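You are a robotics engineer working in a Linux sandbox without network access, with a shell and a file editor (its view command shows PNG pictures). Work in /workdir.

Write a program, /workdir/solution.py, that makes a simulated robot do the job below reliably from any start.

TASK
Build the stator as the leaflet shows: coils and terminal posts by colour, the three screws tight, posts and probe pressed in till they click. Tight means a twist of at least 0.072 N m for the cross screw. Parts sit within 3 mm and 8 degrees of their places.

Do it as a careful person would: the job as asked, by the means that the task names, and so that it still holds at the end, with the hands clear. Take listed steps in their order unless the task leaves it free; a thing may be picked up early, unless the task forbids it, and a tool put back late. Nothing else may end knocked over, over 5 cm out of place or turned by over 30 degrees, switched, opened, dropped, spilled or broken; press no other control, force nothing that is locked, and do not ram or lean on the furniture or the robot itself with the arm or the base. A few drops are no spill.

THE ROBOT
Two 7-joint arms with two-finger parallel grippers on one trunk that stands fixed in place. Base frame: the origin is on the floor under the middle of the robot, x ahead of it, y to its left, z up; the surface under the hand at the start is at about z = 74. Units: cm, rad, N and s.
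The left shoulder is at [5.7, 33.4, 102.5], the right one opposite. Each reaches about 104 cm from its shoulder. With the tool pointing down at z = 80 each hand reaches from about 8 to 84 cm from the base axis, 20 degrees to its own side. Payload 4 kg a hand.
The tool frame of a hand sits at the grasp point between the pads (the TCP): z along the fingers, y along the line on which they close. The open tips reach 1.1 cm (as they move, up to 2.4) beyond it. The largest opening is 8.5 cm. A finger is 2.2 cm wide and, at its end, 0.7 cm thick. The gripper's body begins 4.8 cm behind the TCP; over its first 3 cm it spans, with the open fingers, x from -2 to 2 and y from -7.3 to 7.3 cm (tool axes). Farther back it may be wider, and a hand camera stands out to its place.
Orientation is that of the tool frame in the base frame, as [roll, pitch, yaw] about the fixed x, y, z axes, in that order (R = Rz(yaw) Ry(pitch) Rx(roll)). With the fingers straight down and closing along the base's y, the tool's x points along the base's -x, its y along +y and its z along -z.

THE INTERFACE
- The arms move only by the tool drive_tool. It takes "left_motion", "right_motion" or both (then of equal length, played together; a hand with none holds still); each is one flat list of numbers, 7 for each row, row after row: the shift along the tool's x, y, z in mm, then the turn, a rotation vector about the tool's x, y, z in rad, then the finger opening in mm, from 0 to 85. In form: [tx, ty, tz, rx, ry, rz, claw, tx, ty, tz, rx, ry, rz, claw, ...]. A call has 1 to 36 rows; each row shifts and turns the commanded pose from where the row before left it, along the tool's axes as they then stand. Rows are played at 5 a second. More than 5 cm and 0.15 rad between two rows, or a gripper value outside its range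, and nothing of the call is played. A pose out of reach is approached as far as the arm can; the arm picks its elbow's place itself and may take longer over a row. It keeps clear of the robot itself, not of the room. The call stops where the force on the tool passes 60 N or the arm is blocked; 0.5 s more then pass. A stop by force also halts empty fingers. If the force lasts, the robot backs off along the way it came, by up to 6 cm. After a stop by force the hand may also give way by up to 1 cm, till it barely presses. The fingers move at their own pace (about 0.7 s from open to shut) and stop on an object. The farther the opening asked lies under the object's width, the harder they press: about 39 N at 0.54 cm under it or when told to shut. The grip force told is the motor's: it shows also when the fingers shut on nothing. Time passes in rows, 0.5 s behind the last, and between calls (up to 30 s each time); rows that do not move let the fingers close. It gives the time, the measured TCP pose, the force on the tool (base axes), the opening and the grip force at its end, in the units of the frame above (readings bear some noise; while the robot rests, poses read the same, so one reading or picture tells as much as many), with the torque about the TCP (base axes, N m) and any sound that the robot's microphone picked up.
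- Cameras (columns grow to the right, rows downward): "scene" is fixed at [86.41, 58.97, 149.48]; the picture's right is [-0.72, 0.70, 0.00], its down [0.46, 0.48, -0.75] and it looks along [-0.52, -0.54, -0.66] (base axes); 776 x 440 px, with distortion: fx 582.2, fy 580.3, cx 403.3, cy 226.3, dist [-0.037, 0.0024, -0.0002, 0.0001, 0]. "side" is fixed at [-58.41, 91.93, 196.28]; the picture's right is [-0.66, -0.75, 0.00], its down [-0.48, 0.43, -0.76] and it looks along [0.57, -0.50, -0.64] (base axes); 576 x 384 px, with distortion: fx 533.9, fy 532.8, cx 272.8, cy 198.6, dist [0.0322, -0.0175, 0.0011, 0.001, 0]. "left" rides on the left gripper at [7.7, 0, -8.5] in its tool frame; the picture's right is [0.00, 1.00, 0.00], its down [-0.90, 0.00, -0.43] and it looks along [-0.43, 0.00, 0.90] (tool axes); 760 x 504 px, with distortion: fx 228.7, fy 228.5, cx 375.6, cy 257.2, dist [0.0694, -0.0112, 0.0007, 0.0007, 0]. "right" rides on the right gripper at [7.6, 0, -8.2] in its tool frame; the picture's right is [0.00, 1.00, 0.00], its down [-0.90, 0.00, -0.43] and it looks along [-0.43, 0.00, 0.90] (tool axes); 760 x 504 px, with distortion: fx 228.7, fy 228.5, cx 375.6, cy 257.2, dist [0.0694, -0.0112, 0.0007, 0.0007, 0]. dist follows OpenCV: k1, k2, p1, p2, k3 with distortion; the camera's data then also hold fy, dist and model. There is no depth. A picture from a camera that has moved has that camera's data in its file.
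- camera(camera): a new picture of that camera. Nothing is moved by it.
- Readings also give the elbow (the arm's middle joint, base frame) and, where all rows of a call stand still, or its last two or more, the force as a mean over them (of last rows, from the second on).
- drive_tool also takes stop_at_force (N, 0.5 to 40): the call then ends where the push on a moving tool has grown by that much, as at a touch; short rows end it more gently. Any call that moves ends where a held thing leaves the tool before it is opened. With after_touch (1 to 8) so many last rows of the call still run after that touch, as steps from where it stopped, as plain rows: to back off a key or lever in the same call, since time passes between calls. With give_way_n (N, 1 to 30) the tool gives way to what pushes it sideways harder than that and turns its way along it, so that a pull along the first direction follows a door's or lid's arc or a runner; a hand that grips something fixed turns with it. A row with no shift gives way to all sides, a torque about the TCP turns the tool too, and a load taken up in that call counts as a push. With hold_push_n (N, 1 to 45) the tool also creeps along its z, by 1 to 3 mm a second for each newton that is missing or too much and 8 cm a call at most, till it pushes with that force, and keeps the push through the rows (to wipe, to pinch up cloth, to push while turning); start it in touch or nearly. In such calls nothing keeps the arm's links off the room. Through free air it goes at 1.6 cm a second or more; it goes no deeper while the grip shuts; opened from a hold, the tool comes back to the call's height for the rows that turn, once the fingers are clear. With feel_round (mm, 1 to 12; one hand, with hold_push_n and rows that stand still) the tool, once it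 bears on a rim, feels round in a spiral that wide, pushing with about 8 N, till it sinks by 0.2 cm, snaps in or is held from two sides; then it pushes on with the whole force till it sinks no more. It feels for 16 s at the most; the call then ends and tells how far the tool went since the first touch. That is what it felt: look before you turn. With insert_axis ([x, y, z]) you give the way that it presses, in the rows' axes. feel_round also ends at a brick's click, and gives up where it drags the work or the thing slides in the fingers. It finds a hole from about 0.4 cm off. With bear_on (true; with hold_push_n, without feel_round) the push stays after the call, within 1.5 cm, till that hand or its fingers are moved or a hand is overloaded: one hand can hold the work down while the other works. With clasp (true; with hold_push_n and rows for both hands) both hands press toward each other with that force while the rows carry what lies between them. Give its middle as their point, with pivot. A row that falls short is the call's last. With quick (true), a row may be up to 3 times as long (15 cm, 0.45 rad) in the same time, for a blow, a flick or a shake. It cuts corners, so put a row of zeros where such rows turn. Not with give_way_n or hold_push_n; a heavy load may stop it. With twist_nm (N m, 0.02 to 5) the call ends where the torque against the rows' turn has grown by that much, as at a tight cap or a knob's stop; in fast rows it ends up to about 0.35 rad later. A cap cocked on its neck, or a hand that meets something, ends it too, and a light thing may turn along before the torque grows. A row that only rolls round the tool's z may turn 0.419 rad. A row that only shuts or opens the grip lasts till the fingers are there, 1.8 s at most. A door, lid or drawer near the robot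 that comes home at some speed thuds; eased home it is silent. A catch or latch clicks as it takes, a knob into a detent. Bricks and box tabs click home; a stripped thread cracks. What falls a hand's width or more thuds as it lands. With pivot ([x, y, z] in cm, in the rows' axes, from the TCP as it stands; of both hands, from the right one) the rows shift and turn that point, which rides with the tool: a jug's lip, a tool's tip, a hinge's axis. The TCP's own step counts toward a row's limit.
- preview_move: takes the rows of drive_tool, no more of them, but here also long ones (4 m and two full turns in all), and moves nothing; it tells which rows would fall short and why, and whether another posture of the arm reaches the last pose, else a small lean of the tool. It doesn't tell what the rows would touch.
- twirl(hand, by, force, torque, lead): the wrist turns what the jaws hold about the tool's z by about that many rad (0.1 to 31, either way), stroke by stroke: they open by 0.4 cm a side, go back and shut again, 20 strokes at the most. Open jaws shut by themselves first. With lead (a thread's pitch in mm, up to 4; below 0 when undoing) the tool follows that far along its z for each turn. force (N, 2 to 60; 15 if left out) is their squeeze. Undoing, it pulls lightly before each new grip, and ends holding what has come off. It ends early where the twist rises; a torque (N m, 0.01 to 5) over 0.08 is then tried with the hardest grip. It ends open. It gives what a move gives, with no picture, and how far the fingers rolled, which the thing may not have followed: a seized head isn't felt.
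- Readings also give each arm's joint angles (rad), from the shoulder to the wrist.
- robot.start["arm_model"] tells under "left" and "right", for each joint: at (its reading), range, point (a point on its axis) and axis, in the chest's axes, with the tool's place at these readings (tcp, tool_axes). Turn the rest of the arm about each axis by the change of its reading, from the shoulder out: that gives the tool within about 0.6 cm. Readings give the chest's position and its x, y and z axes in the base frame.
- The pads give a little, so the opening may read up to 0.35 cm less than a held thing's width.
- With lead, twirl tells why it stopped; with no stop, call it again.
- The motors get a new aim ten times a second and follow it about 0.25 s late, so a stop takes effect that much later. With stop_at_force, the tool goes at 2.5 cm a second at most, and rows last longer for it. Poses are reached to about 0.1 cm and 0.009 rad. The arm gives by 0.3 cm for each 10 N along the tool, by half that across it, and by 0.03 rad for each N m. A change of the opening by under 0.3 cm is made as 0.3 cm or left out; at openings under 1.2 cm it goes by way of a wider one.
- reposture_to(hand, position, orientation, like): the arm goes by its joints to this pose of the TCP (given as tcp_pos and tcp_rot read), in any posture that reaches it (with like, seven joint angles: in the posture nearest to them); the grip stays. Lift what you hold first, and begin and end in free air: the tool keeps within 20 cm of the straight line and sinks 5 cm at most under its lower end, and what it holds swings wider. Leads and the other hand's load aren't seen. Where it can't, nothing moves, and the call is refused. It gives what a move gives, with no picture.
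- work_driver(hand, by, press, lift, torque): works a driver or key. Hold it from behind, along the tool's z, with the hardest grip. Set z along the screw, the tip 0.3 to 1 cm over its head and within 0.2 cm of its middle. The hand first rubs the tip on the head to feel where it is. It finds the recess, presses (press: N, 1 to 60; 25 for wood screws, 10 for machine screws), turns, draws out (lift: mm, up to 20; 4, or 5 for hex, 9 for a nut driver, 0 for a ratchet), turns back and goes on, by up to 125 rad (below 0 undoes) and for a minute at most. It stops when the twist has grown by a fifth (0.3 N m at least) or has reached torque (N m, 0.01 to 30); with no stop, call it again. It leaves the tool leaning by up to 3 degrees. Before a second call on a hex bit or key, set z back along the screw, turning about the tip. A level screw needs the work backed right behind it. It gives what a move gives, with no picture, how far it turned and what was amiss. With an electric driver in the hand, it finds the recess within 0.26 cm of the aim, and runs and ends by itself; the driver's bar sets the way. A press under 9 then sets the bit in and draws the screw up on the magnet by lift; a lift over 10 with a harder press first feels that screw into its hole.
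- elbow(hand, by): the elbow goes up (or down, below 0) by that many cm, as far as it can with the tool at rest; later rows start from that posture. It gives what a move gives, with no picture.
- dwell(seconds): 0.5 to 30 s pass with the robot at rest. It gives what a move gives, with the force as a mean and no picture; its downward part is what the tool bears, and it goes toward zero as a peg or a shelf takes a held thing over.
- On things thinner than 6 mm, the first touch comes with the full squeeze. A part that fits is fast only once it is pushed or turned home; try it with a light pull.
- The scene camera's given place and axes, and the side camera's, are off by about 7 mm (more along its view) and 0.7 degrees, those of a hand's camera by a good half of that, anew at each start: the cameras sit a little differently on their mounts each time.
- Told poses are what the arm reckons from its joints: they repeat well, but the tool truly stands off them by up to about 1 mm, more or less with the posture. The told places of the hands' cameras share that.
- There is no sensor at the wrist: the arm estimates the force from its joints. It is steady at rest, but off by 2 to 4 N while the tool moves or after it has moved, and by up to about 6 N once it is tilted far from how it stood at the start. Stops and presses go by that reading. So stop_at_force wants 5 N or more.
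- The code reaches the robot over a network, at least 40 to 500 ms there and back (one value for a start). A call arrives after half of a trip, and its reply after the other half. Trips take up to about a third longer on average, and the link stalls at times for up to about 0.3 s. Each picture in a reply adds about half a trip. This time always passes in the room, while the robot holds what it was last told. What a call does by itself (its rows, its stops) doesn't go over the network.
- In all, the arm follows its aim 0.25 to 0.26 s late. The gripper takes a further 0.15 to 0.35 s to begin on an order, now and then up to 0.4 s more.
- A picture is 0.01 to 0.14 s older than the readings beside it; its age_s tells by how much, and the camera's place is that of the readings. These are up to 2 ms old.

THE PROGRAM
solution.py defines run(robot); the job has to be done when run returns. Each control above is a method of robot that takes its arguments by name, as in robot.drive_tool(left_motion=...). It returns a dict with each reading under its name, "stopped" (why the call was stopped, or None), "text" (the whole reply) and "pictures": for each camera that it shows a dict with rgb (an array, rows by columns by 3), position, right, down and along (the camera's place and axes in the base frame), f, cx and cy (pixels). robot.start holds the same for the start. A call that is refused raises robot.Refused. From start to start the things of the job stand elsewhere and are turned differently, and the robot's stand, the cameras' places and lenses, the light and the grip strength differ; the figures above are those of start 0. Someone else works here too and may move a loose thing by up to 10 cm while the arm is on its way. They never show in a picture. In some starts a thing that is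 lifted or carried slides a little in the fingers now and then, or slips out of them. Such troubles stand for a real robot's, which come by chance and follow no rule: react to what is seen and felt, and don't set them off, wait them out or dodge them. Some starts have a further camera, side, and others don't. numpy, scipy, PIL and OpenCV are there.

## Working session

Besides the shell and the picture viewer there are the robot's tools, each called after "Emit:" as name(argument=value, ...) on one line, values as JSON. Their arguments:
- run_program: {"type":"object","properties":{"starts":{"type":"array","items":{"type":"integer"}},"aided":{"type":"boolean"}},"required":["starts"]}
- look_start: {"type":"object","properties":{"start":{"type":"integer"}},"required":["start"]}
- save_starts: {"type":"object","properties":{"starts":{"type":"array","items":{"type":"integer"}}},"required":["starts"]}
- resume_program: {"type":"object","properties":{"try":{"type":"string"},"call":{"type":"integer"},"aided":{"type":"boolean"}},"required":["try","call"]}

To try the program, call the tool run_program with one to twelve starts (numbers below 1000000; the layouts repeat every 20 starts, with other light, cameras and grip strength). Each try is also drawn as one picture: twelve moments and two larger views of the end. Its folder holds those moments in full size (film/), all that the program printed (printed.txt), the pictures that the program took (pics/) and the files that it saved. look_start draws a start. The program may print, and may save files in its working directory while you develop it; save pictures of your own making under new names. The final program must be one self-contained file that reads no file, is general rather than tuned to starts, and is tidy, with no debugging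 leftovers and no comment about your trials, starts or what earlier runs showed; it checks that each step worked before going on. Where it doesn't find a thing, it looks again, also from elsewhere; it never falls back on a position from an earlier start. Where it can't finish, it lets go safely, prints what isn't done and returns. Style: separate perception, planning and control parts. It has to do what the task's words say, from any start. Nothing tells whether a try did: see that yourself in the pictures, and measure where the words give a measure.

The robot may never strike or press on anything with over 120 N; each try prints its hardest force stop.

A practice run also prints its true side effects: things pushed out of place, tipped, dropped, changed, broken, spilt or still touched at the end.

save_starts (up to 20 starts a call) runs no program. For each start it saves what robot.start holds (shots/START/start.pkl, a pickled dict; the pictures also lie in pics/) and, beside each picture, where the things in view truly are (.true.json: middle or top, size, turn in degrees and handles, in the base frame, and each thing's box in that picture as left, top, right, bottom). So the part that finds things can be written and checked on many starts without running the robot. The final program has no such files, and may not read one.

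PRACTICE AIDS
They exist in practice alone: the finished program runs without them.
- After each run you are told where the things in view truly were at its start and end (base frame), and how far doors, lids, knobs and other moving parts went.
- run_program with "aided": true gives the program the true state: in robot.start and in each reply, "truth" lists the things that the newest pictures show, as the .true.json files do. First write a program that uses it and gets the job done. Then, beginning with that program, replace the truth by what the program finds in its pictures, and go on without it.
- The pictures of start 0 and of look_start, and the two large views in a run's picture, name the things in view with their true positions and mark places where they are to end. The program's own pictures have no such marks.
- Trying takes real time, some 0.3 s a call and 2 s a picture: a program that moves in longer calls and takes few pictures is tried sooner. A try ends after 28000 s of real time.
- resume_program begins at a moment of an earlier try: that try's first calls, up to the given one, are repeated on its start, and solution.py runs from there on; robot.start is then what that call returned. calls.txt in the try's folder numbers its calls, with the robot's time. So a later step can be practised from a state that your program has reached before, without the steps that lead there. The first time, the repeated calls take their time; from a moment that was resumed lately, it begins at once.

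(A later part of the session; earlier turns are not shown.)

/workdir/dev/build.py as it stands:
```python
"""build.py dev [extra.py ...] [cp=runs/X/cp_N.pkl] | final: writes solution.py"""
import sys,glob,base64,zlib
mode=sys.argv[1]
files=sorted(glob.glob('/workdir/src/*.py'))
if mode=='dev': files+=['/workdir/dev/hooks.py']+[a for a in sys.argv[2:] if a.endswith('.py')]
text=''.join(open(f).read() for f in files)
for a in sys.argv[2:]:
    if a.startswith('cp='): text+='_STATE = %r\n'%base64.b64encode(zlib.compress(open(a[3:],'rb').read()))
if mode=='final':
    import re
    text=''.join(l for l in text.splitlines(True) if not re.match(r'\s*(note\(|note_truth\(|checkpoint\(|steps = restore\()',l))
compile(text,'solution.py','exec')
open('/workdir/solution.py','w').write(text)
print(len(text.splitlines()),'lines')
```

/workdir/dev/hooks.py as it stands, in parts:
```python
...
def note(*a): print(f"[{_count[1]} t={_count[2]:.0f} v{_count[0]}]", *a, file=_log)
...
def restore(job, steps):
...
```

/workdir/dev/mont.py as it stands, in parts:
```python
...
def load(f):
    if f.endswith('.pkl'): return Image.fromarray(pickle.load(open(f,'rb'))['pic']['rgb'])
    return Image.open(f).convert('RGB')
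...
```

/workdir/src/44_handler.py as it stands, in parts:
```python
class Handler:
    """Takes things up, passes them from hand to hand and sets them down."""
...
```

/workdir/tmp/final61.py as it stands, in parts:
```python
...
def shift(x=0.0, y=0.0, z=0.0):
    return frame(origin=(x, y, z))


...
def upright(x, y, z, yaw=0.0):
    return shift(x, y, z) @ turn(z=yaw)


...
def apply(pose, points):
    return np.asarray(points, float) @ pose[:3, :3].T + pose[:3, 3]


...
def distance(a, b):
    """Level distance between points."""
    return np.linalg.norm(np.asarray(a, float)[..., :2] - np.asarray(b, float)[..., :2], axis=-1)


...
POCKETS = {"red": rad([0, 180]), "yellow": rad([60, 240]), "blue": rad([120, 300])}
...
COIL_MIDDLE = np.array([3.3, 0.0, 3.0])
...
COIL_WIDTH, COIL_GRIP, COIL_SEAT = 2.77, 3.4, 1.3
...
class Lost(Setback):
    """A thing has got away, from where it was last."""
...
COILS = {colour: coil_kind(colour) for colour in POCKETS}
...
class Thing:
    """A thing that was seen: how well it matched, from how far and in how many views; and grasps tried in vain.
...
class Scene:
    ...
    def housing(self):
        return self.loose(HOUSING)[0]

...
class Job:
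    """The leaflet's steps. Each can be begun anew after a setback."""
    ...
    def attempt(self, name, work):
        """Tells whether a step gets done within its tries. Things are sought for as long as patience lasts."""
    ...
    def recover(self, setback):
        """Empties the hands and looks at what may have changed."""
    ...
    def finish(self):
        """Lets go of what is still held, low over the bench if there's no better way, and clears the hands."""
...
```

```bash
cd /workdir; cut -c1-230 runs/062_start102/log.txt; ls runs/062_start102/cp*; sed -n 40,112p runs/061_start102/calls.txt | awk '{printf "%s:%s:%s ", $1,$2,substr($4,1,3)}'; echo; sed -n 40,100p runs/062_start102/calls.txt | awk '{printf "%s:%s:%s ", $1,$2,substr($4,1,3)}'
```

```text
[27 t=124 v8]    drive_tool: stopped in row 11 (right hand): the force on the tool changed by as much as was asked | 
[27 t=124 v8] bench right [48.  5. 74.] 0.04 1.96
[35 t=144 v11] calibrated right [ 0.16 -0.18 -0.19  0.    0.01  0.  ] [58.04 13.25 74.06] 52.12234233786441 3
[40 t=159 v11]    drive_tool: stopped in row 10 (left hand): the force on the tool changed by as much as was asked | 
[40 t=159 v11] bench left [48. 21. 74.] 0.02 2.01
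[47 t=177 v14] calibrated left [ 0.28  0.07 -0.43 -0.   -0.   -0.01] [58.03 13.19 74.04] 52.21819997894531 3
[47 t=177 v14] CHECKPOINT next: red coils
[50 t=183 v15] pick red coil left [34.95  8.42 77.04] 0.98 [0.12 0.   2.77 0.  ] 0
[55 t=194 v15] gripped True 0.0 2.75 [-0.2  1.5 -0.1]
[56 t=194 v15]    LOST in drive_tool red coil [34.93  8.38 80.06] [1.72, 2.01] | stopped in row 2 (left hand): the held thing left the tool; the commanded pose is now the measured one | 
[56 t=194 v15] SETBACK red coils the red coil has got away
[57 t=197 v15]    drive_tool: stopped in row 1 (left hand): the held thing left the tool | 
[59 t=199 v16] searched red coil [40.   14.   74.03] [(array([50.46, 39.29, 77.  ]), np.float64(1.0)), (array([35.78,  7.66, 77.03]), np.float64(0.99))]
[64 t=210 v18] pick red coil left [35.76  7.67 77.04] 0.97 [0.03 0.   2.77 0.  ] 0
[67 t=219 v18] gripped True -0.01 2.75 [-0.5  1.4 -1.2]
[71 t=226 v19] in hand red coil 0.85 [-0.03  0.06  0.  ] [ 0.15 -0.07 -0.07]
[71 t=226 v19]    truth red stator coil [-0.05  0.   -0.06] tilt 0
[71 t=226 v19] housing [58.02 13.17 74.07] None
[74 t=232 v19] entered [ 0.05 -0.03  1.73] [-1.   1.1 -1.9]
[76 t=236 v19]    drive_tool: stopped in row 7 (left hand): the force on the tool changed by as much as was asked | 
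[76 t=236 v19] lowered [-0.01 -0.07  0.2 ] [-0.7  0.8 -1.9]
[79 t=239 v20] seated 0.96 [-0.06 -0.03  0.13] [-0.18 -0.28 -0.53]
[79 t=239 v20]    truth red stator coil [-0.05 -0.    0.03] tilt 0
[82 t=246 v21] pick red coil left [50.74 39.07 77.03] 0.99 [0.36 0.01 2.77 0.  ] 0
[87 t=257 v21] gripped True -0.0 2.81 [-1.3  1.3  0.7]
[92 t=273 v22] in hand red coil 0.91 [-0.05  0.06 -0.04] [-0.67  0.11  0.09]
[92 t=273 v22]    truth red stator coil [0.16 0.02 0.2 ] tilt 0
[92 t=273 v22] housing [58.02 13.18 74.1 ] None
[94 t=278 v22] entered [-0.07  0.02  1.68] [-0.5  0.5 -1.5]
[96 t=281 v22] lowered [ 0.01  0.03 -0.13] [-2.   2.9  0.1]
[99 t=285 v23] seated 0.96 [-0.    0.1   0.09] [-0.23 -0.15  0.05]
[99 t=285 v23]    truth red stator coil [ 0.1   0.04 -0.  ] tilt 0
[99 t=285 v23] CHECKPOINT next: -
runs/062_start102/cp_47.pkl
runs/062_start102/cp_99.pkl
40:156.8:rep 41:158.5:dri 42:161.5:dri 43:163.4:dri 44:166.4:rep 45:166.8:cam 46:172.6:rep 47:173.2:cam 48:179.5:rep 49:180.0:cam 50:183.6:dri 51:186.3:rep 52:186.7:cam 53:190.0:dri 54:193.7:dri 55:194.8:dri 56:195.9:dri 57:197.9:dri 58:199.2:dri 59:202.5:rep 60:204.9:rep 61:205.3:cam 62:206.7:dri 63:209.9:dri 64:211.0:dri 65:213.6:dri 66:215.4:dri 67:217.2:dri 68:217.6:cam 69:219.8:dri 70:224.2:rep 71:224.6:cam 72:227.7:dri 73:231.4:dri 74:233.2:dri 75:234.5:dri 76:243.5:rep 77:245.0:dri 78:247.1:dri 79:247.6:cam 80:252.8:rep 81:253.3:cam 82:256.0:dri 83:259.5:rep 84:262.2:rep 85:266.4:rep 86:266.8:cam 87:270.3:dri 88:272.7:dri 89:275.2:dri 90:278.7:dri 91:281.1:dri 92:284.4:dri 93:285.9:dri 94:288.1:dri 95:290.2:dri 96:292.1:dri 97:292.6:cam 98:296.1:dri 99:297.6:dri 100:300.1:dri 101:301.2:dri 102:302.4:dri 103:305.6:dri 104:308.2:dri 105:311.5:dri 106:313.1:dri 107:315.2:dri 108:317.3:dri 109:318.5:dri 110:318.9:cam 111:322.2:dri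 112:324.5:dri 
40:159.2:dri 41:161.1:dri 42:164.2:rep 43:164.6:cam 44:170.4:rep 45:170.9:cam 46:177.2:rep 47:177.7:cam 48:180.8:dri 49:183.3:rep 50:183.8:cam 51:186.3:dri 52:190.0:dri 53:191.2:dri 54:192.4:dri 55:194.3:dri 56:196.1:dri 57:197.2:dri 58:199.2:rep 59:199.7:cam 60:204.3:rep 61:204.8:cam 62:207.4:dri 63:210.1:rep 64:210.5:cam 65:213.5:dri 66:217.2:dri 67:218.9:dri 68:220.3:dri 69:223.3:rep 70:225.6:rep 71:226.1:cam 72:227.5:dri 73:228.6:dri 74:231.7:dri 75:232.9:dri 76:235.5:dri 77:237.3:dri 78:239.0:dri 79:239.5:cam 80:241.5:dri 81:245.8:rep 82:246.3:cam 83:249.2:dri 84:252.9:dri 85:254.1:dri 86:255.2:dri 87:257.1:dri 88:258.4:dri 89:268.2:rep 90:271.0:rep 91:272.8:rep 92:273.2:cam 93:274.6:dri 94:277.7:dri 95:279.0:dri 96:281.3:dri 97:283.1:dri 98:285.1:dri 99:285.5:cam 100:289.4:rep 
```

```bash
cd /workdir && python - <<'E'
import pickle
d=pickle.load(open('runs/062_start102/v016.pkl','rb'))
for t in d['truth']:
    if 'coil' in t['name']: print(t); break
E
grep -n "COIL\b\|COIL_" src/*.py | grep -v "^src/32\|^src/50" | cut -c1-200; grep -n "def coil_kind" -A32 src/24_scene.py; grep -n "def settled" -A28 src/24_scene.py
```

```text
{'name': 'red stator coil', 'centre': [35.8, 7.7, 77.1], 'size': [2.8, 4.1, 6.2], 'yaw': 25.0, 'tilt': 0, 'foot_top_z': [74.0, 80.2]}
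src/10_common.py:191:COIL_INNER, COIL_OUTER, COIL_TOP, PIN_CIRCLE, PIN_TOP = 2.04, 4.63, 5.17, 4.3, 6.2
src/10_common.py:192:COIL_MIDDLE = np.array([3.3, 0.0, 3.0])
src/10_common.py:194:YOKE = (3.89, COIL_OUTER, rad(26.6), (0, 0.55, 4.32, COIL_TOP))
src/10_common.py:195:SHOE = (COIL_INNER, 2.35, rad(24.5), (0, 0.6, 4.3, 4.95))
src/10_common.py:196:COIL_WIDTH, COIL_GRIP, COIL_SEAT = 2.77, 3.4, 1.3
src/22_shapes.py:67:    for open_side, wound_side, top, depth, half, count in ((COIL_OUTER, 3.89, COIL_TOP, 0.85, rad(26.6), 14),
src/22_shapes.py:68:                                                           (COIL_INNER, 2.35, 4.95, 0.65, -rad(24.5), 8)):
src/22_shapes.py:82:COIL_CORNERS = np.r_[bow(*YOKE[:3]), bow(*SHOE[:3])]
src/22_shapes.py:107:        edges = [prism_edges("brass", pin, COIL_TOP + 0.15, PIN_TOP, (False, True), eye)] * 3
src/22_shapes.py:214:    beside = np.r_[polar(4.3, rad([-38, 38]), COIL_TOP), polar(2.2, rad([-50, 50]), 4.95),
src/22_shapes.py:215:                   polar(5.6, fan[::2], COIL_TOP), polar(1.0, fan[2:3], 4.95)]
src/22_shapes.py:216:    marks = [(colour, polar(4.26, fan[:2], COIL_TOP)), (colour, polar(4.26, fan[3:], COIL_TOP)),
src/22_shapes.py:219:    return Pattern(colour, polar(4.26, 0, COIL_TOP)[None], marks)
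src/22_shapes.py:224:    pose = turn(y=np.pi / 2) @ turn(z=-down) @ shift(*-COIL_MIDDLE)
src/22_shapes.py:225:    return raised(pose, -apply(pose, COIL_CORNERS)[:, 2].min())
src/24_scene.py:28:    outline = np.r_[polar(COIL_OUTER + 0.05, fan), polar(COIL_INNER, fan[[3, 0]])]
src/24_scene.py:30:                [solid(outline, 0, COIL_TOP), drum(polar(PIN_CIRCLE, 0), 0.15, 0, PIN_TOP)],
src/24_scene.py:31:                np.array([(3.4, y, z, 1.5) for y in (-0.8, 0.8) for z in (1.2, 4.0)]), COIL_MIDDLE, np.eye(4))
src/24_scene.py:141:    elif kind.middle is COIL_MIDDLE:
src/24_scene.py:142:        poses = [about(apply(pose, (COIL_MIDDLE[0], 0, COIL_TOP / 2)), turn(z=yaw)) @ pose @ shift(z=slide)
26:def coil_kind(colour):
27-    fan = rad(np.linspace(-27, 27, 4))
28-    outline = np.r_[polar(COIL_OUTER + 0.05, fan), polar(COIL_INNER, fan[[3, 0]])]
29-    kind = Kind(colour + " coil", 2, coil_pattern(colour), coil_outline(colour),
30-                [solid(outline, 0, COIL_TOP), drum(polar(PIN_CIRCLE, 0), 0.15, 0, PIN_TOP)],
31-                np.array([(3.4, y, z, 1.5) for y in (-0.8, 0.8) for z in (1.2, 4.0)]), COIL_MIDDLE, np.eye(4))
32-    kind.toppled = [replace(kind, pattern=toppled_pattern(colour, down), outline=toppled_outline(colour),
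33-                            rest=toppled(down)) for down in rad([0, 119, 180, 241])]
34-    return kind
35-
36-
37-def ring_kind():
38-    solids = [drum(0, RING_OUTER, 0, RING_TOP)] + [drum(ear, 0.8, 0, RING_TOP) for ear in polar(EAR_CIRCLE, EARS)]
39-    solids += [drum(polar(SOCKET_CIRCLE, angle), 0.76, 0, SOCKET_TOP) for angle in SOCKETS.values()]
40-    return Kind("ring", 1, ring_pattern(), ring_outline, solids,
41-                np.c_[circle(5.8, 12, 0.9), np.full(12, 1.1)], rest=np.eye(4))
42-
43-
44-def peg_kind(peg, count=1, pattern=None, outline=None):
45-    balls = [(0, 0, z, radius) for low, high, radius, _ in peg.sections
46-             for z in np.linspace(low, high, int(high - low) // 2 + 3)[1:-1]]
47-    return Kind(peg.name, count, pattern or peg_pattern(peg), outline or peg_outline(peg),
48-                [drum(0, radius, low, high) for low, high, radius, _ in peg.sections],
49-                np.array(balls), peg.middle, lying(peg), peg)
50-
51-
52-HOUSING = Kind("housing", 1, housing_pattern(), housing_outline,
53-               [box((-PLATE_HALF, -PLATE_HALF, 0), (PLATE_HALF, PLATE_HALF, PLATE_TOP)), drum(0, 5.3, 0, RIM_TOP),
54-                drum(PROBE_HOLE, 0.8, 0, PROBE_HOLE[2])]
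55-               + [drum(ear, 0.7, 0, PILLAR_TOP) for ear in polar(EAR_CIRCLE, EARS)], rest=np.eye(4))
56-RACK = Kind("rack", 1, rack_pattern(), rack_outline,
57-            [box((-RACK_LENGTH / 2, -RACK_WIDTH / 2, 0), (RACK_LENGTH / 2, RACK_WIDTH / 2, RACK_TOP)),
58-             box((-13.9, -RACK_WIDTH / 2, 0), (13.9, RACK_WIDTH / 2, 0.6))], rest=np.eye(4))
128:def settled(views, kind, pose):
129-    """Fits a thing that rests on the bench to views. Thin shafts, like ends and arcs need several beginnings."""
130-    pivot = shift(*apply(pose, kind.middle))
131-    poses, spreads = [pose], [0.4, 0.4, 0.04, 0, 0, 0.12]
132-    if kind is SCREWDRIVER:
133-        poses = [about(apply(pose, 14 * UP), turn(z=yaw)) @ pose @ shift(z=slide)
134-                 for yaw in rad([-4, -2, 0, 2, 4]) for slide in (-0.7, 0, 0.6)]
135-    elif kind is LEAFLET:
136-        spreads = [0.4, 0.4, 0, 0, 0, 0.01]
137-    elif kind in TERMINALS.values():
138-        poses.append(about(pivot[:3, 3], turn(z=np.pi)) @ pose)
139-    elif kind in COILS.values():
140-        poses += [pose @ turn(z=yaw) for yaw in rad([-14, -7, 7, 14])]
141-    elif kind.middle is COIL_MIDDLE:
142-        poses = [about(apply(pose, (COIL_MIDDLE[0], 0, COIL_TOP / 2)), turn(z=yaw)) @ pose @ shift(z=slide)
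143-                 for yaw in (0, np.pi) for slide in (-0.5, 0, 0.5)]
144-        spreads = [0.4, 0.4, 0.1, 0.04, 0.04, 0.12]
145-    return best_of(fit(views, kind.outline, first, spreads, pivot=pivot) for first in poses)
146-
147-
148-def weigh_ends(view, old, new):
149-    """The likelier of a lying post's two poses, with its lead, from a new sighting and all before at that place."""
150-    pivot = shift(*new.middle)
151-    ahead, behind = (fit([view], new.kind.outline, about(new.middle, turn(z=yaw)) @ new.pose,
152-                         [0.4, 0.4, 0.04, 0, 0, 0.12], pivot=pivot) for yaw in (0, np.pi))
153-    lead = ahead.share - behind.share
154-    if distance(old.middle, new.middle) < 1:
155-        lead += old.lead * np.round(old.pose[:3, 2] @ new.pose[:3, 2])
156-    return (ahead if lead > 0 else behind).pose, abs(lead)
```

```bash
cd /workdir && cat > dev/exp/e25.py <<'E'

_take = Handler.take
def _take_noted(self, arm, thing, grasp):
    ts = [t for t in self.rig.last.get("truth") or [] if "coil" in t["name"] and distance(t["centre"], thing.middle) < 3]
    tool = thing.pose @ grasp.tool
    note("   TAKE stands", thing.stands, "x", thing.pose[:3, 0], "z", thing.pose[:3, 2], "mid", thing.middle, "| tool in thing: at", grasp.tool[:3, 3], "y", grasp.tool[:3, 1], "z", grasp.tool[:3, 2], "w", grasp.width, [(t["centre"], t["size"], t["yaw"], t["tilt"], t["foot_top_z"]) for t in ts])
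    return _take(self, arm, thing, grasp)
Handler.take = _take_noted

def run(robot):
    job = Job(robot); sc = job.scene
    steps = restore(job, job.steps())
    red = COILS["red"]
    sc.things = [t for t in sc.things if t.kind is not red]
    seats = [upright(0, 0, COIL_SEAT, a) for a in POCKETS["red"]]
    sc.fitted.append(Thing(red, seats[0]))
    job.recover(Lost(Thing(red, shift(50, 42, 80))))
    ts = [t["centre"] for t in job.rig.last.get("truth") or [] if "red stator" in t["name"] and distance(t["centre"], sc.housing.middle) < 5]
    note("fitted truth", ts, [apply(sc.housing.pose @ s, COIL_MIDDLE) for s in seats])
    if ts:
        sc.fitted[0] = Thing(red, min(seats, key=lambda s: distance(apply(sc.housing.pose @ s, COIL_MIDDLE), ts[0])))
    job.attempt(*steps[0])
    job.finish()
E
python dev/build.py dev dev/exp/e25.py cp=runs/062_start102/cp_47.pkl
```

```text
3293 lines
```

Emit:
resume_program(try="061_start102", call=78, aided=true)

```text
start 102: the program crashed; ended at 257 s after 5 calls; force stops 0; side effects: none; picture: runs/063_start102/film.png
truly, at the start (base frame, cm): stator housing middle [58.1, 13.2, 77.3], turned 52.0 degrees; red stator coil middle [34.9, 8.4, 77.1], turned 18.0 degrees; yellow stator coil middle [55.1, 31.2, 77.1], turned 124.0 degrees; blue stator coil middle [33.1, 26.6, 77.1], turned -19.0 degrees; red stator coil middle [50.7, 39.2, 77.1], turned -38.0 degrees; yellow stator coil middle [43.4, 26.2, 77.1], turned 154.0 degrees; blue stator coil middle [32.5, 37.1, 77.1], turned -10.0 degrees; connection ring middle [43.0, -15.0, 74.9], turned 8.0 degrees; cross screw middle [63.8, 0.3, 74.3], turned 172.0 degrees; cross screw middle [52.7, -0.6, 74.3], turned 13.0 degrees; cross screw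 middle [67.6, -11.4, 74.3], turned 71.0 degrees; red terminal post middle [68.8, -16.9, 74.7], turned -3.0 degrees; yellow terminal post middle [52.9, -14.7, 74.7], turned 159.0 degrees; blue terminal post middle [62.9, -16.7, 74.7], turned 149.0 degrees; temperature probe middle [69.3, -27.8, 74.7], turned -88.0 degrees; cross screwdriver middle [41.0, -30.3, 75.5], turned 19.0 degrees
truly, at the end (base frame, cm): stator housing middle [58.1, 13.2, 77.3], turned 52.0 degrees; red stator coil middle [60.1, 15.7, 78.4], turned 53.0 degrees; yellow stator coil middle [55.1, 31.2, 77.1], turned 124.0 degrees; blue stator coil middle [33.1, 26.6, 77.1], turned -19.0 degrees; red stator coil middle [41.0, 41.1, 75.4], turned -91.0 degrees; yellow stator coil middle [43.4, 26.2, 77.1], turned 154.0 degrees; blue stator coil middle [32.5, 37.1, 77.1], turned -10.0 degrees; connection ring middle [43.0, -15.0, 74.9], turned 8.0 degrees; cross screw middle [63.8, 0.3, 74.3], turned 172.0 degrees; cross screw middle [52.7, -0.6, 74.3], turned 13.0 degrees; cross screw middle [67.6, -11.4, 74.3], turned 71.0 degrees; red terminal post middle [68.8, -16.9, 74.7], turned -3.0 degrees; yellow terminal post middle [52.9, -14.7, 74.7], turned 159.0 degrees; blue terminal post middle [62.9, -16.7, 74.7], turned 149.0 degrees; temperature probe middle [69.3, -27.8, 74.7], turned -88.0 degrees; leaflet middle [83.3, 3.6, 87.3], turned -91.0 degrees
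,   0.26,   0.  ,   1.34],
       [ -0.97,  -0.26,   0.  ,   1.34],
       [ -0.71,  -0.71,   0.  ,   1.34],
       [ -0.26,  -0.97,   0.  ,   1.34],
       [  0.26,  -0.97,   0.  ,   1.34],
       [  0.71,  -0.71,   0.  ,   1.34],
       [  0.97,  -0.26,   0.  ,   1.34],
       [ -0.  ,  -0.  ,  -1.  , -12.7 ],
       [  0.  ,   0.  ,   1.  ,  14.5 ]]), array([[  0.97,   0.26,   0.  ,   1.6 ],
       [  0.71,   0.71,   0.  ,   1.6 ],
       [  0.26,   0.97,   0.  ,   1.6 ],
       [ -0.26,   0.97,   0.  ,   1.6 ],
       [ -0.71,   0.71,   0.  ,   1.6 ],
       [ -0.97,   0.26,   0.  ,   1.6 ],
       [ -0.97,  -0.26,   0.  ,   1.6 ],
       [ -0.71,  -0.71,   0.  ,   1.6 ],
       [ -0.26,  -0.97,   0.  ,   1.6 ],
       [  0.26,  -0.97,   0.  ,   1.6 ],
       [  0.71,  -0.71,   0.  ,   1.6 ],
       [  0.97,  -0.26,   0.  ,   1.6 ],
       [ -0.  ,  -0.  ,  -1.  , -14.5 ],
       [  0.  ,   0.  ,   1.  ,  18.85]]), array([[  0.97,   0.26,   0.  ,   1.66],
       [  0.71,   0.71,   0.  ,   1.66],
       [  0.26,   0.97,   0.  ,   1.66],
       [ -0.26,   0.97,   0.  ,   1.66],
       [ -0.71,   0.71,   0.  ,   1.66],
       [ -0.97,   0.26,   0.  ,   1.66],
       [ -0.97,  -0.26,   0.  ,   1.66],
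       [ -0.71,  -0.71,   0.  ,   1.66],
       [ -0.26,  -0.97,   0.  ,   1.66],
       [  0.26,  -0.97,   0.  ,   1.66],
       [  0.71,  -0.71,   0.  ,   1.66],
       [  0.97,  -0.26,   0.  ,   1.66],
       [ -0.  ,  -0.  ,  -1.  , -18.85],
       [  0.  ,   0.  ,   1.  ,  20.4 ]])], balls=array([[ 0.  ,  0.  ,  0.75,  0.27],
       [ 0.  ,  0.  ,  2.95,  0.27],
       [ 0.  ,  0.  ,  4.4 ,  0.27],
       [ 0.  ,  0.  ,  5.85,  0.27],
       [ 0.  ,  0.  ,  7.3 ,  0.27],
       [ 0.  ,  0.  ,  8.75,  0.27],
       [ 0.  ,  0.  , 11.03,  1.33],
       [ 0.  ,  0.  , 11.87,  1.33],
       [ 0.  ,  0.  , 13.6 ,  1.36],
       [ 0.  ,  0.  , 15.59,  1.62],
       [ 0.  ,  0.  , 16.68,  1.62],
       [ 0.  ,  0.  , 17.76,  1.62],
       [ 0.  ,  0.  , 19.62,  1.68]]), middle=array([ 0. ,  0. , 10.2]), rest=array([[  0.06,   0.  ,   1.  , -10.18],
       [  0.  ,   1.  ,   0.  ,   0.  ],
       [ -1.  ,   0.  ,   0.06,   0.58],
       [  0.  ,   0.  ,   0.  ,   1.  ]]), peg=Peg(name='screwdriver', sections=((0, 1.5, 0.27, 'dark'), (1.5, 10.2, 0.27, 'steel'), (10.2, 12.7, 1.33, 'yellow'), (12.7, 14.5, 1.36, 'dark'), (14.5, 18.85, 1.62, 'dark'), (18.85, 20.4, 1.68, 'yellow')), waist=12.3, neck=13.8, height=1.17, lean=np.float64(0.05759586531581287)), toppled=())
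```

```bash
cd /workdir && grep -n "Traceback" -A14 runs/063_start102/printed.txt | cut -c1-200; grep -n "Error" runs/063_start102/printed.txt | cut -c1-200; cut -c1-200 runs/063_start102/log.txt
```

```text
1:Traceback (most recent call last):
2-  File "<frozen runpy>", line 203, in _run_module_as_main
3-  File "<frozen runpy>", line 88, in _run_code
6-  File "solution.py", line 3291, in run
7-    job.attempt(*steps[0])
8-    ~~~~~~~~~~~^^^^^^^^^^^
9-  File "solution.py", line 2838, in attempt
10-    work()
11-    ~~~~^^
12-  File "solution.py", line 3164, in put_back_driver
13-    home = Thing(SCREWDRIVER, self.handler.homes[SCREWDRIVER])
14-                              ~~~~~~~~~~~~~~~~~~^^^^^^^^^^^^^
15-KeyError: Kind(name='screwdriver', count=1, pattern=Pattern(anchor='yellow', anchors=array([[1.2 , 0.  , 1.24]]), marks=[('yellow', array([[ 0.7 , -0.7 ,  1.21],
15:KeyError: Kind(name='screwdriver', count=1, pattern=Pattern(anchor='yellow', anchors=array([[1.2 , 0.  , 1.24]]), marks=[('yellow', array([[ 0.7 , -0.7 ,  1.21],
[50 t=251 v1] searched red coil [54.   42.   74.03] [(array([41.  , 40.94, 75.46]), np.float64(1.03))]
[52 t=256 v2] fitted truth [[60.1, 15.7, 78.4]] [array([60.04, 15.83, 78.36]), array([55.99, 10.61, 78.36])]
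```

```bash
cd /workdir && sed -i 's/    job.attempt(\*steps\[0\])/    job.attempt("red", partial(job.fit_coils, "red"))/' dev/exp/e25.py && python dev/build.py dev dev/exp/e25.py cp=runs/062_start102/cp_47.pkl
```

```text
3293 lines
```

Emit:
resume_program(try="061_start102", call=78, aided=true)

```text
start 102: the program ran to its end; ended at 602 s after 154 calls; force stops 0; side effects: none; picture: runs/064_start102/film.png
truly, at the start (base frame, cm): stator housing middle [58.1, 13.2, 77.3], turned 52.0 degrees; red stator coil middle [34.9, 8.4, 77.1], turned 18.0 degrees; yellow stator coil middle [55.1, 31.2, 77.1], turned 124.0 degrees; blue stator coil middle [33.1, 26.6, 77.1], turned -19.0 degrees; red stator coil middle [50.7, 39.2, 77.1], turned -38.0 degrees; yellow stator coil middle [43.4, 26.2, 77.1], turned 154.0 degrees; blue stator coil middle [32.5, 37.1, 77.1], turned -10.0 degrees; connection ring middle [43.0, -15.0, 74.9], turned 8.0 degrees; cross screw middle [63.8, 0.3, 74.3], turned 172.0 degrees; cross screw middle [52.7, -0.6, 74.3], turned 13.0 degrees; cross screw middle [67.6, -11.4, 74.3], turned 71.0 degrees; red terminal post middle [68.8, -16.9, 74.7], turned -3.0 degrees; yellow terminal post middle [52.9, -14.7, 74.7], turned 159.0 degrees; blue terminal post middle [62.9, -16.7, 74.7], turned 149.0 degrees; temperature probe middle [69.3, -27.8, 74.7], turned -88.0 degrees; cross screwdriver middle [41.0, -30.3, 75.5], turned 19.0 degrees
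truly, at the end (base frame, cm): stator housing middle [58.1, 13.2, 77.3], turned 52.0 degrees; red stator coil middle [60.1, 15.7, 78.4], turned 53.0 degrees; yellow stator coil middle [55.1, 31.2, 77.1], turned 124.0 degrees; blue stator coil middle [33.1, 26.6, 77.1], turned -19.0 degrees; red stator coil middle [56.0, 10.8, 78.4], turned -127.0 degrees; yellow stator coil middle [43.4, 26.2, 77.1], turned 154.0 degrees; blue stator coil middle [32.5, 37.1, 77.1], turned -10.0 degrees; connection ring middle [43.0, -15.0, 74.9], turned 8.0 degrees; cross screw middle [63.8, 0.3, 74.3], turned 172.0 degrees; cross screw middle [52.7, -0.6, 74.3], turned 13.0 degrees; cross screw middle [67.6, -11.4, 74.3], turned 71.0 degrees; red terminal post middle [68.8, -16.9, 74.7], turned -3.0 degrees; yellow terminal post middle [52.9, -14.7, 74.7], turned 159.0 degrees; blue terminal post middle [62.9, -16.7, 74.7], turned 149.0 degrees; temperature probe middle [69.3, -27.8, 74.7], turned -88.0 degrees; cross screwdriver middle [41.0, -30.3, 75.5], turned 19.0 degrees
red: the red coil has got away
red: the red coil has got away
red: the red coil has got away
red: the red coil has got away
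red: the red coil has got away
```

```bash
cd /workdir; grep -v "force on the tool changed" runs/064_start102/log.txt | cut -c1-330
```

```text
[50 t=251 v1] searched red coil [54.   42.   74.03] [(array([40.99, 40.95, 75.48]), np.float64(1.04))]
[52 t=257 v2] fitted truth [[60.1, 15.7, 78.4]] [array([60.03, 15.83, 78.35]), array([55.99, 10.61, 78.35])]
[57 t=270 v3] pick red coil right [41.01 41.06 75.5 ] 0.9 [0.22 0.06 3.45 0.61] 0
[57 t=270 v3]    TAKE stands False x [ 0.   -0.86  0.52] z [-1.    0.02  0.03] mid [41.01 41.06 75.5 ] | tool in thing: at [4.59 1.56 2.9 ] y [-0.59  0.81  0.03] z [-0.8  -0.58 -0.16] w 3.45 [([41.0, 41.1, 75.4], [2.8, 4.1, 6.2], -91.0, 90, [72.9, 77.9])]
[64 t=285 v3] gripped False -0.34 2.45 [ 0.8 -0.1  9.3]
[70 t=295 v4] pick red coil right [41.32 42.99 75.51] 0.92 [1.96 0.02 3.45 0.57] 1
[70 t=295 v4]    TAKE stands False x [ 0.02 -0.85  0.52] z [-1.   -0.    0.03] mid [41.32 42.99 75.51] | tool in thing: at [4.61 1.46 2.99] y [-0.56  0.82  0.05] z [-0.81 -0.54 -0.21] w 3.45 [([41.3, 43.0, 75.4], [2.8, 4.1, 6.2], -90.0, 90, [72.9, 77.9])]
[76 t=312 v4] gripped False -0.15 2.24 [0.8 0.9 8.4]
[82 t=323 v5] pick red coil right [41.51 46.83 75.49] 0.88 [3.85 0.14 3.45 0.58] 2
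[87 t=340 v6] pick red coil left [41.46 46.68 75.45] 1.02 [0.26 0.07 3.45 0.42] 3
[87 t=340 v6]    TAKE stands False x [ 0.1  -0.87  0.48] z [-0.99 -0.13 -0.02] mid [41.46 46.68 75.45] | tool in thing: at [4.4  1.21 2.85] y [ 0.63 -0.78 -0.01] z [-0.78 -0.63 -0.04] w 3.45 [([41.4, 46.8, 75.4], [2.8, 4.1, 6.2], -82.0, 90, [72.9, 77.9])]
[94 t=354 v6] gripped True 0.14 2.69 [-1.2  0.1 14.7]
[95 t=354 v6]    LOST in drive_tool red coil [41.42 46.57 78.57] [1.63, 5.47] | stopped in row 2 (left hand): the held thing left the tool; the commanded pose is now the measured one | 
[95 t=354 v6] SETBACK red the red coil has got away
[98 t=360 v7] searched red coil [40.   42.   74.03] [(array([41.24, 47.72, 75.47]), np.float64(0.96))]
[103 t=376 v9] pick red coil left [41.25 47.66 75.45] 1.02 [0.07 0.03 3.45 0.42] 0
[103 t=376 v9]    TAKE stands False x [ 0.13 -0.86  0.49] z [-0.99 -0.16 -0.02] mid [41.25 47.66 75.45] | tool in thing: at [4.38 1.33 2.82] y [ 0.66 -0.75 -0.01] z [-0.75 -0.66 -0.02] w 3.45 [([41.2, 47.8, 75.4], [2.8, 4.1, 6.2], -81.0, 90, [72.9, 77.9])]
[108 t=389 v9] gripped True -0.1 2.69 [-2.1 -3.2 15.8]
[109 t=389 v9]    LOST in drive_tool red coil [41.27 47.65 78.26] [1.63, 5.47] | stopped in row 2 (left hand): the held thing left the tool; the commanded pose is now the measured one | 
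[109 t=389 v9] SETBACK red the red coil has got away
[112 t=395 v10] searched red coil [40.   42.   74.03] [(array([41.16, 48.64, 75.49]), np.float64(0.89))]
[117 t=409 v12] pick red coil left [41.18 48.6  75.46] 1.03 [0.07 0.03 3.45 0.42] 0
[117 t=409 v12]    TAKE stands False x [ 0.15 -0.86  0.48] z [-0.98 -0.18 -0.02] mid [41.18 48.6  75.46] | tool in thing: at [4.38 1.32 2.83] y [ 0.66 -0.75 -0.01] z [-0.75 -0.66 -0.03] w 3.45 [([41.1, 48.7, 75.4], [2.8, 4.1, 6.2], -79.0, 90, [72.9, 77.9])]
[122 t=421 v12] gripped True -0.09 2.87 [-0.8 -0.6 10.6]
[123 t=421 v12]    LOST in drive_tool red coil [41.16 48.61 78.32] [1.92, 5.47] | stopped in row 2 (left hand): the held thing left the tool; the commanded pose is now the measured one | 
[123 t=421 v12] SETBACK red the red coil has got away
[126 t=427 v13] searched red coil [40.   42.   74.03] [(array([41.02, 49.45, 75.49]), np.float64(0.92))]
[131 t=442 v15] pick red coil left [41.04 49.38 75.43] 1.03 [0.11 0.03 3.45 0.42] 0
[131 t=442 v15]    TAKE stands False x [ 0.15 -0.86  0.48] z [-0.98 -0.18 -0.02] mid [41.04 49.38 75.43] | tool in thing: at [4.39 1.32 2.82] y [ 0.66 -0.75 -0.  ] z [-0.75 -0.66 -0.02] w 3.45 [([41.0, 49.5, 75.4], [2.8, 4.1, 6.2], -79.0, 90, [72.9, 77.9])]
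[136 t=454 v15] gripped True -0.1 2.75 [-0.4  0.8 13.9]
[137 t=454 v15]    LOST in drive_tool red coil [41.04 49.42 78.31] [2.87, 5.47] | stopped in row 2 (left hand): the held thing left the tool; the commanded pose is now the measured one | 
[137 t=454 v15] SETBACK red the red coil has got away
[140 t=461 v16] searched red coil [40.   56.   74.03] [(array([40.84, 50.4 , 75.45]), np.float64(1.01))]
[145 t=475 v18] pick red coil left [40.81 50.36 75.46] 1.04 [0.08 0.03 3.45 0.42] 0
[145 t=475 v18]    TAKE stands False x [-0.11 -0.87  0.48] z [-0.99  0.11 -0.02] mid [40.81 50.36 75.46] | tool in thing: at [4.4  1.34 2.7 ] y [ 0.66 -0.75  0.02] z [-0.75 -0.66  0.1 ] w 3.45 [([40.8, 50.5, 75.4], [2.8, 4.1, 6.2], -96.0, 90, [72.9, 77.9])]
[150 t=489 v18] gripped True -0.11 2.69 [-0.7  0.3 14.2]
[151 t=489 v18]    LOST in drive_tool red coil [40.74 50.37 78.35] [1.63, 5.47] | stopped in row 2 (left hand): the held thing left the tool; the commanded pose is now the measured one | 
[151 t=489 v18] SETBACK red the red coil has got away
[154 t=495 v19] searched red coil [40.   56.   74.03] [(array([40.9 , 51.46, 75.44]), np.float64(1.0))]
[159 t=511 v21] pick red coil left [40.86 51.46 75.44] 0.85 [0.02 0.05 3.45 0.31] 0
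[159 t=511 v21]    TAKE stands False x [-0.13 -0.85  0.51] z [-0.99  0.17  0.03] mid [40.86 51.46 75.44] | tool in thing: at [3.72 0.69 3.  ] y [-0.87  0.48 -0.  ] z [-0.47 -0.85 -0.24] w 3.45 [([40.8, 51.5, 75.4], [2.8, 4.1, 6.2], -99.0, 90, [72.9, 77.9])]
[166 t=527 v21] gripped True 0.01 2.75 [-0.3  2.4  9.2]
[171 t=545 v21] put down 0.22 [40.04  4.99 77.26]
[178 t=556 v22] pick red coil left [39.87  4.85 77.04] 0.99 [0.23 0.48 2.77 0.  ] 0
[181 t=561 v23] pick red coil left [39.82  4.83 77.04] 0.97 [0.05 0.   2.77 0.  ] 1
[181 t=561 v23]    TAKE stands True x [-0.89  0.46  0.  ] z [0. 0. 1.] mid [39.82  4.83 77.04] | tool in thing: at [3.25 0.   5.75] y [-1.  0.  0.] z [ 0.  0. -1.] w 2.77 [([39.9, 4.9, 77.1], [2.8, 4.1, 6.2], 153.0, 0, [74.0, 80.2])]
[186 t=573 v23] gripped True 0.12 2.75 [ 0.1  0.3 -0.2]
[191 t=583 v24] in hand red coil 0.83 [ 0.01  0.05 -0.  ] [ 0.25 -0.1  -0.06]
[191 t=583 v24]    truth red stator coil [-0.05  0.09  0.06] tilt 0
[191 t=583 v24] housing [58.01 13.22 74.05] None
[195 t=590 v24] entered [ 0.06 -0.1   1.78] [ 1.   0.4 -2.1]
[197 t=594 v24] lowered [ 0.09  0.06 -0.04] [4.5 0.5 1.8]
[200 t=598 v25] seated 0.91 [-0.02 -0.06 -0.08] [ 0.07 -0.3  -0.03]
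[200 t=598 v25]    truth red stator coil [0.01 0.19 0.05] tilt 0
```

```bash
cd /workdir && grep -n "tried\|defies_grip" src/*.py | cut -c1-190; grep -n "^class Thing" -A48 src/24_scene.py; grep -n "def leaned" -A10 src/*.py; cat dev/ed.py; cat dev/exp/e16.py
```

```text
src/10_common.py:246:    """A step didn't work; it may be tried again."""
src/24_scene.py:95:    """A thing that was seen: how well it matched, from how far and in how many views; and grasps tried in vain.
src/24_scene.py:104:    tried: tuple = ()
src/24_scene.py:124:    def defies_grip(self):
src/24_scene.py:125:        return self.pose[2, 2] < -0.8 or len(self.tried) > 3
src/32_tasks.py:187:    """The ways for an arm to take a thing up, best first. Those like one that was tried in vain come late."""
src/32_tasks.py:188:    tools = [thing.pose @ grasp.tool for grasp in grasps if not thing.defies_grip]
src/32_tasks.py:190:    costs += [sum(1.0 * all(np.less(apart(tool, vain), (1.5, 0.4))) for vain in thing.tried[1:]) for tool in tools]
src/44_handler.py:44:        note("pick", thing.kind.name, arm.name, thing.middle, round(thing.score, 2), np.round([length, angle, grasp.width, grasp.cost], 2), len(thing.tried))
src/44_handler.py:47:        thing.tried += (tool,)
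src/44_handler.py:161:                thing.tried = ()
src/50_job.py:107:        """Lowers a part into a seat and sees that it lies there, even if it fell; else it is lifted and tried again."""
src/50_job.py:339:        """A screw that resists before it has been run down is tried a second time, with the driver set on anew."""
94:class Thing:
95-    """A thing that was seen: how well it matched, from how far and in how many views; and grasps tried in vain.
96-
97-    Lead sums up by how much better it fitted close views than it would have the other way round.
98-    """
99-    kind: Kind
100-    pose: np.ndarray
101-    score: float = 1.0
102-    range: float = 0.0
103-    views: int = 1
104-    tried: tuple = ()
105-    lead: float = 0.0
106-
107-    @property
108-    def middle(self):
109-        return apply(self.pose, self.kind.middle)
110-
111-    @property
112-    def solids(self):
113-        return placed(self.pose, self.kind.solids)
114-
115-    @property
116-    def stands(self):
117-        return self.pose[2, 2] > 0.8 and self.kind is not SCREWDRIVER
118-
119-    @property
120-    def has_like_ends(self):
121-        return self.kind in TERMINALS.values() and not self.stands
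122-
123-    @property
124-    def defies_grip(self):
125-        return self.pose[2, 2] < -0.8 or len(self.tried) > 3
126-
127-
128-def settled(views, kind, pose):
129-    """Fits a thing that rests on the bench to views. Thin shafts, like ends and arcs need several beginnings."""
130-    pivot = shift(*apply(pose, kind.middle))
131-    poses, spreads = [pose], [0.4, 0.4, 0.04, 0, 0, 0.12]
132-    if kind is SCREWDRIVER:
133-        poses = [about(apply(pose, 14 * UP), turn(z=yaw)) @ pose @ shift(z=slide)
134-                 for yaw in rad([-4, -2, 0, 2, 4]) for slide in (-0.7, 0, 0.6)]
135-    elif kind is LEAFLET:
136-        spreads = [0.4, 0.4, 0, 0, 0, 0.01]
137-    elif kind in TERMINALS.values():
138-        poses.append(about(pivot[:3, 3], turn(z=np.pi)) @ pose)
139-    elif kind in COILS.values():
140-        poses += [pose @ turn(z=yaw) for yaw in rad([-14, -7, 7, 14])]
141-    elif kind.middle is COIL_MIDDLE:
142-        poses = [about(apply(pose, (COIL_MIDDLE[0], 0, COIL_TOP / 2)), turn(z=yaw)) @ pose @ shift(z=slide)
src/10_common.py:62:def leaned(pose, pivot, toward, angle):
src/10_common.py-63-    """The pose tipped about a pivot, so that what is above the pivot comes nearer to a point."""
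src/10_common.py-64-    return about(pivot, turn(*(angle * unit(np.cross(UP, toward - pivot))))) @ pose
src/10_common.py-65-
src/10_common.py-66-
src/10_common.py-67-def along(axis, origin, hint=UP):
src/10_common.py-68-    """A frame with its z along the axis and its x as near to the hint as can be."""
src/10_common.py-69-    z = unit(axis)
src/10_common.py-70-    if abs(z @ unit(hint)) > 0.999:
src/10_common.py-71-        hint = np.roll(hint, 1)
src/10_common.py-72-    y = unit(np.cross(z, hint))
def sub(p,*pairs):
    p='/workdir/'+p; s=open(p).read()
    for a,b in pairs:
        assert s.count(a)==1,(p,a,s.count(a))
        s=s.replace(a,b)
    open(p,'w').write(s)

_hop, _rng = Arm.hop, []
def _dropping(self, joints, goal=None, halvings=4):
    if not _rng: _rng.append(np.random.default_rng(int(abs(self.rig.robot.start["left_tcp_pos"][0] * 1000) + self.rig.robot.start["pictures"]["left"]["f"] * 100)))
    rng = _rng[0]
    if self.load and halvings == 4 and rng.random() < 0.05:
        part = rng.uniform(0, 0.85)
        if part > 0.15: _hop(self, self.joints + part * (joints - self.joints))
        tools = self.kinematics.forward(np.linspace(self.joints, joints, 30))[2]
        way = unit(tools[1, :3, 3] - tools[0, :3, 3]) * rng.uniform(0.3, 1.5)
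        way = way * min(1, np.linalg.norm(tools[-1, :3, 3] - tools[0, :3, 3]) / 6)
        note("TEST DROP", self.load.kind.name, self.held.middle)
        self.drive([shift(*way * k) @ self.pose for k in (1, 2, 3, 4)], self.gap + 1.5)
        self.grip(self.claw)
    return _hop(self, joints, goal, halvings)
Arm.hop = _dropping
```

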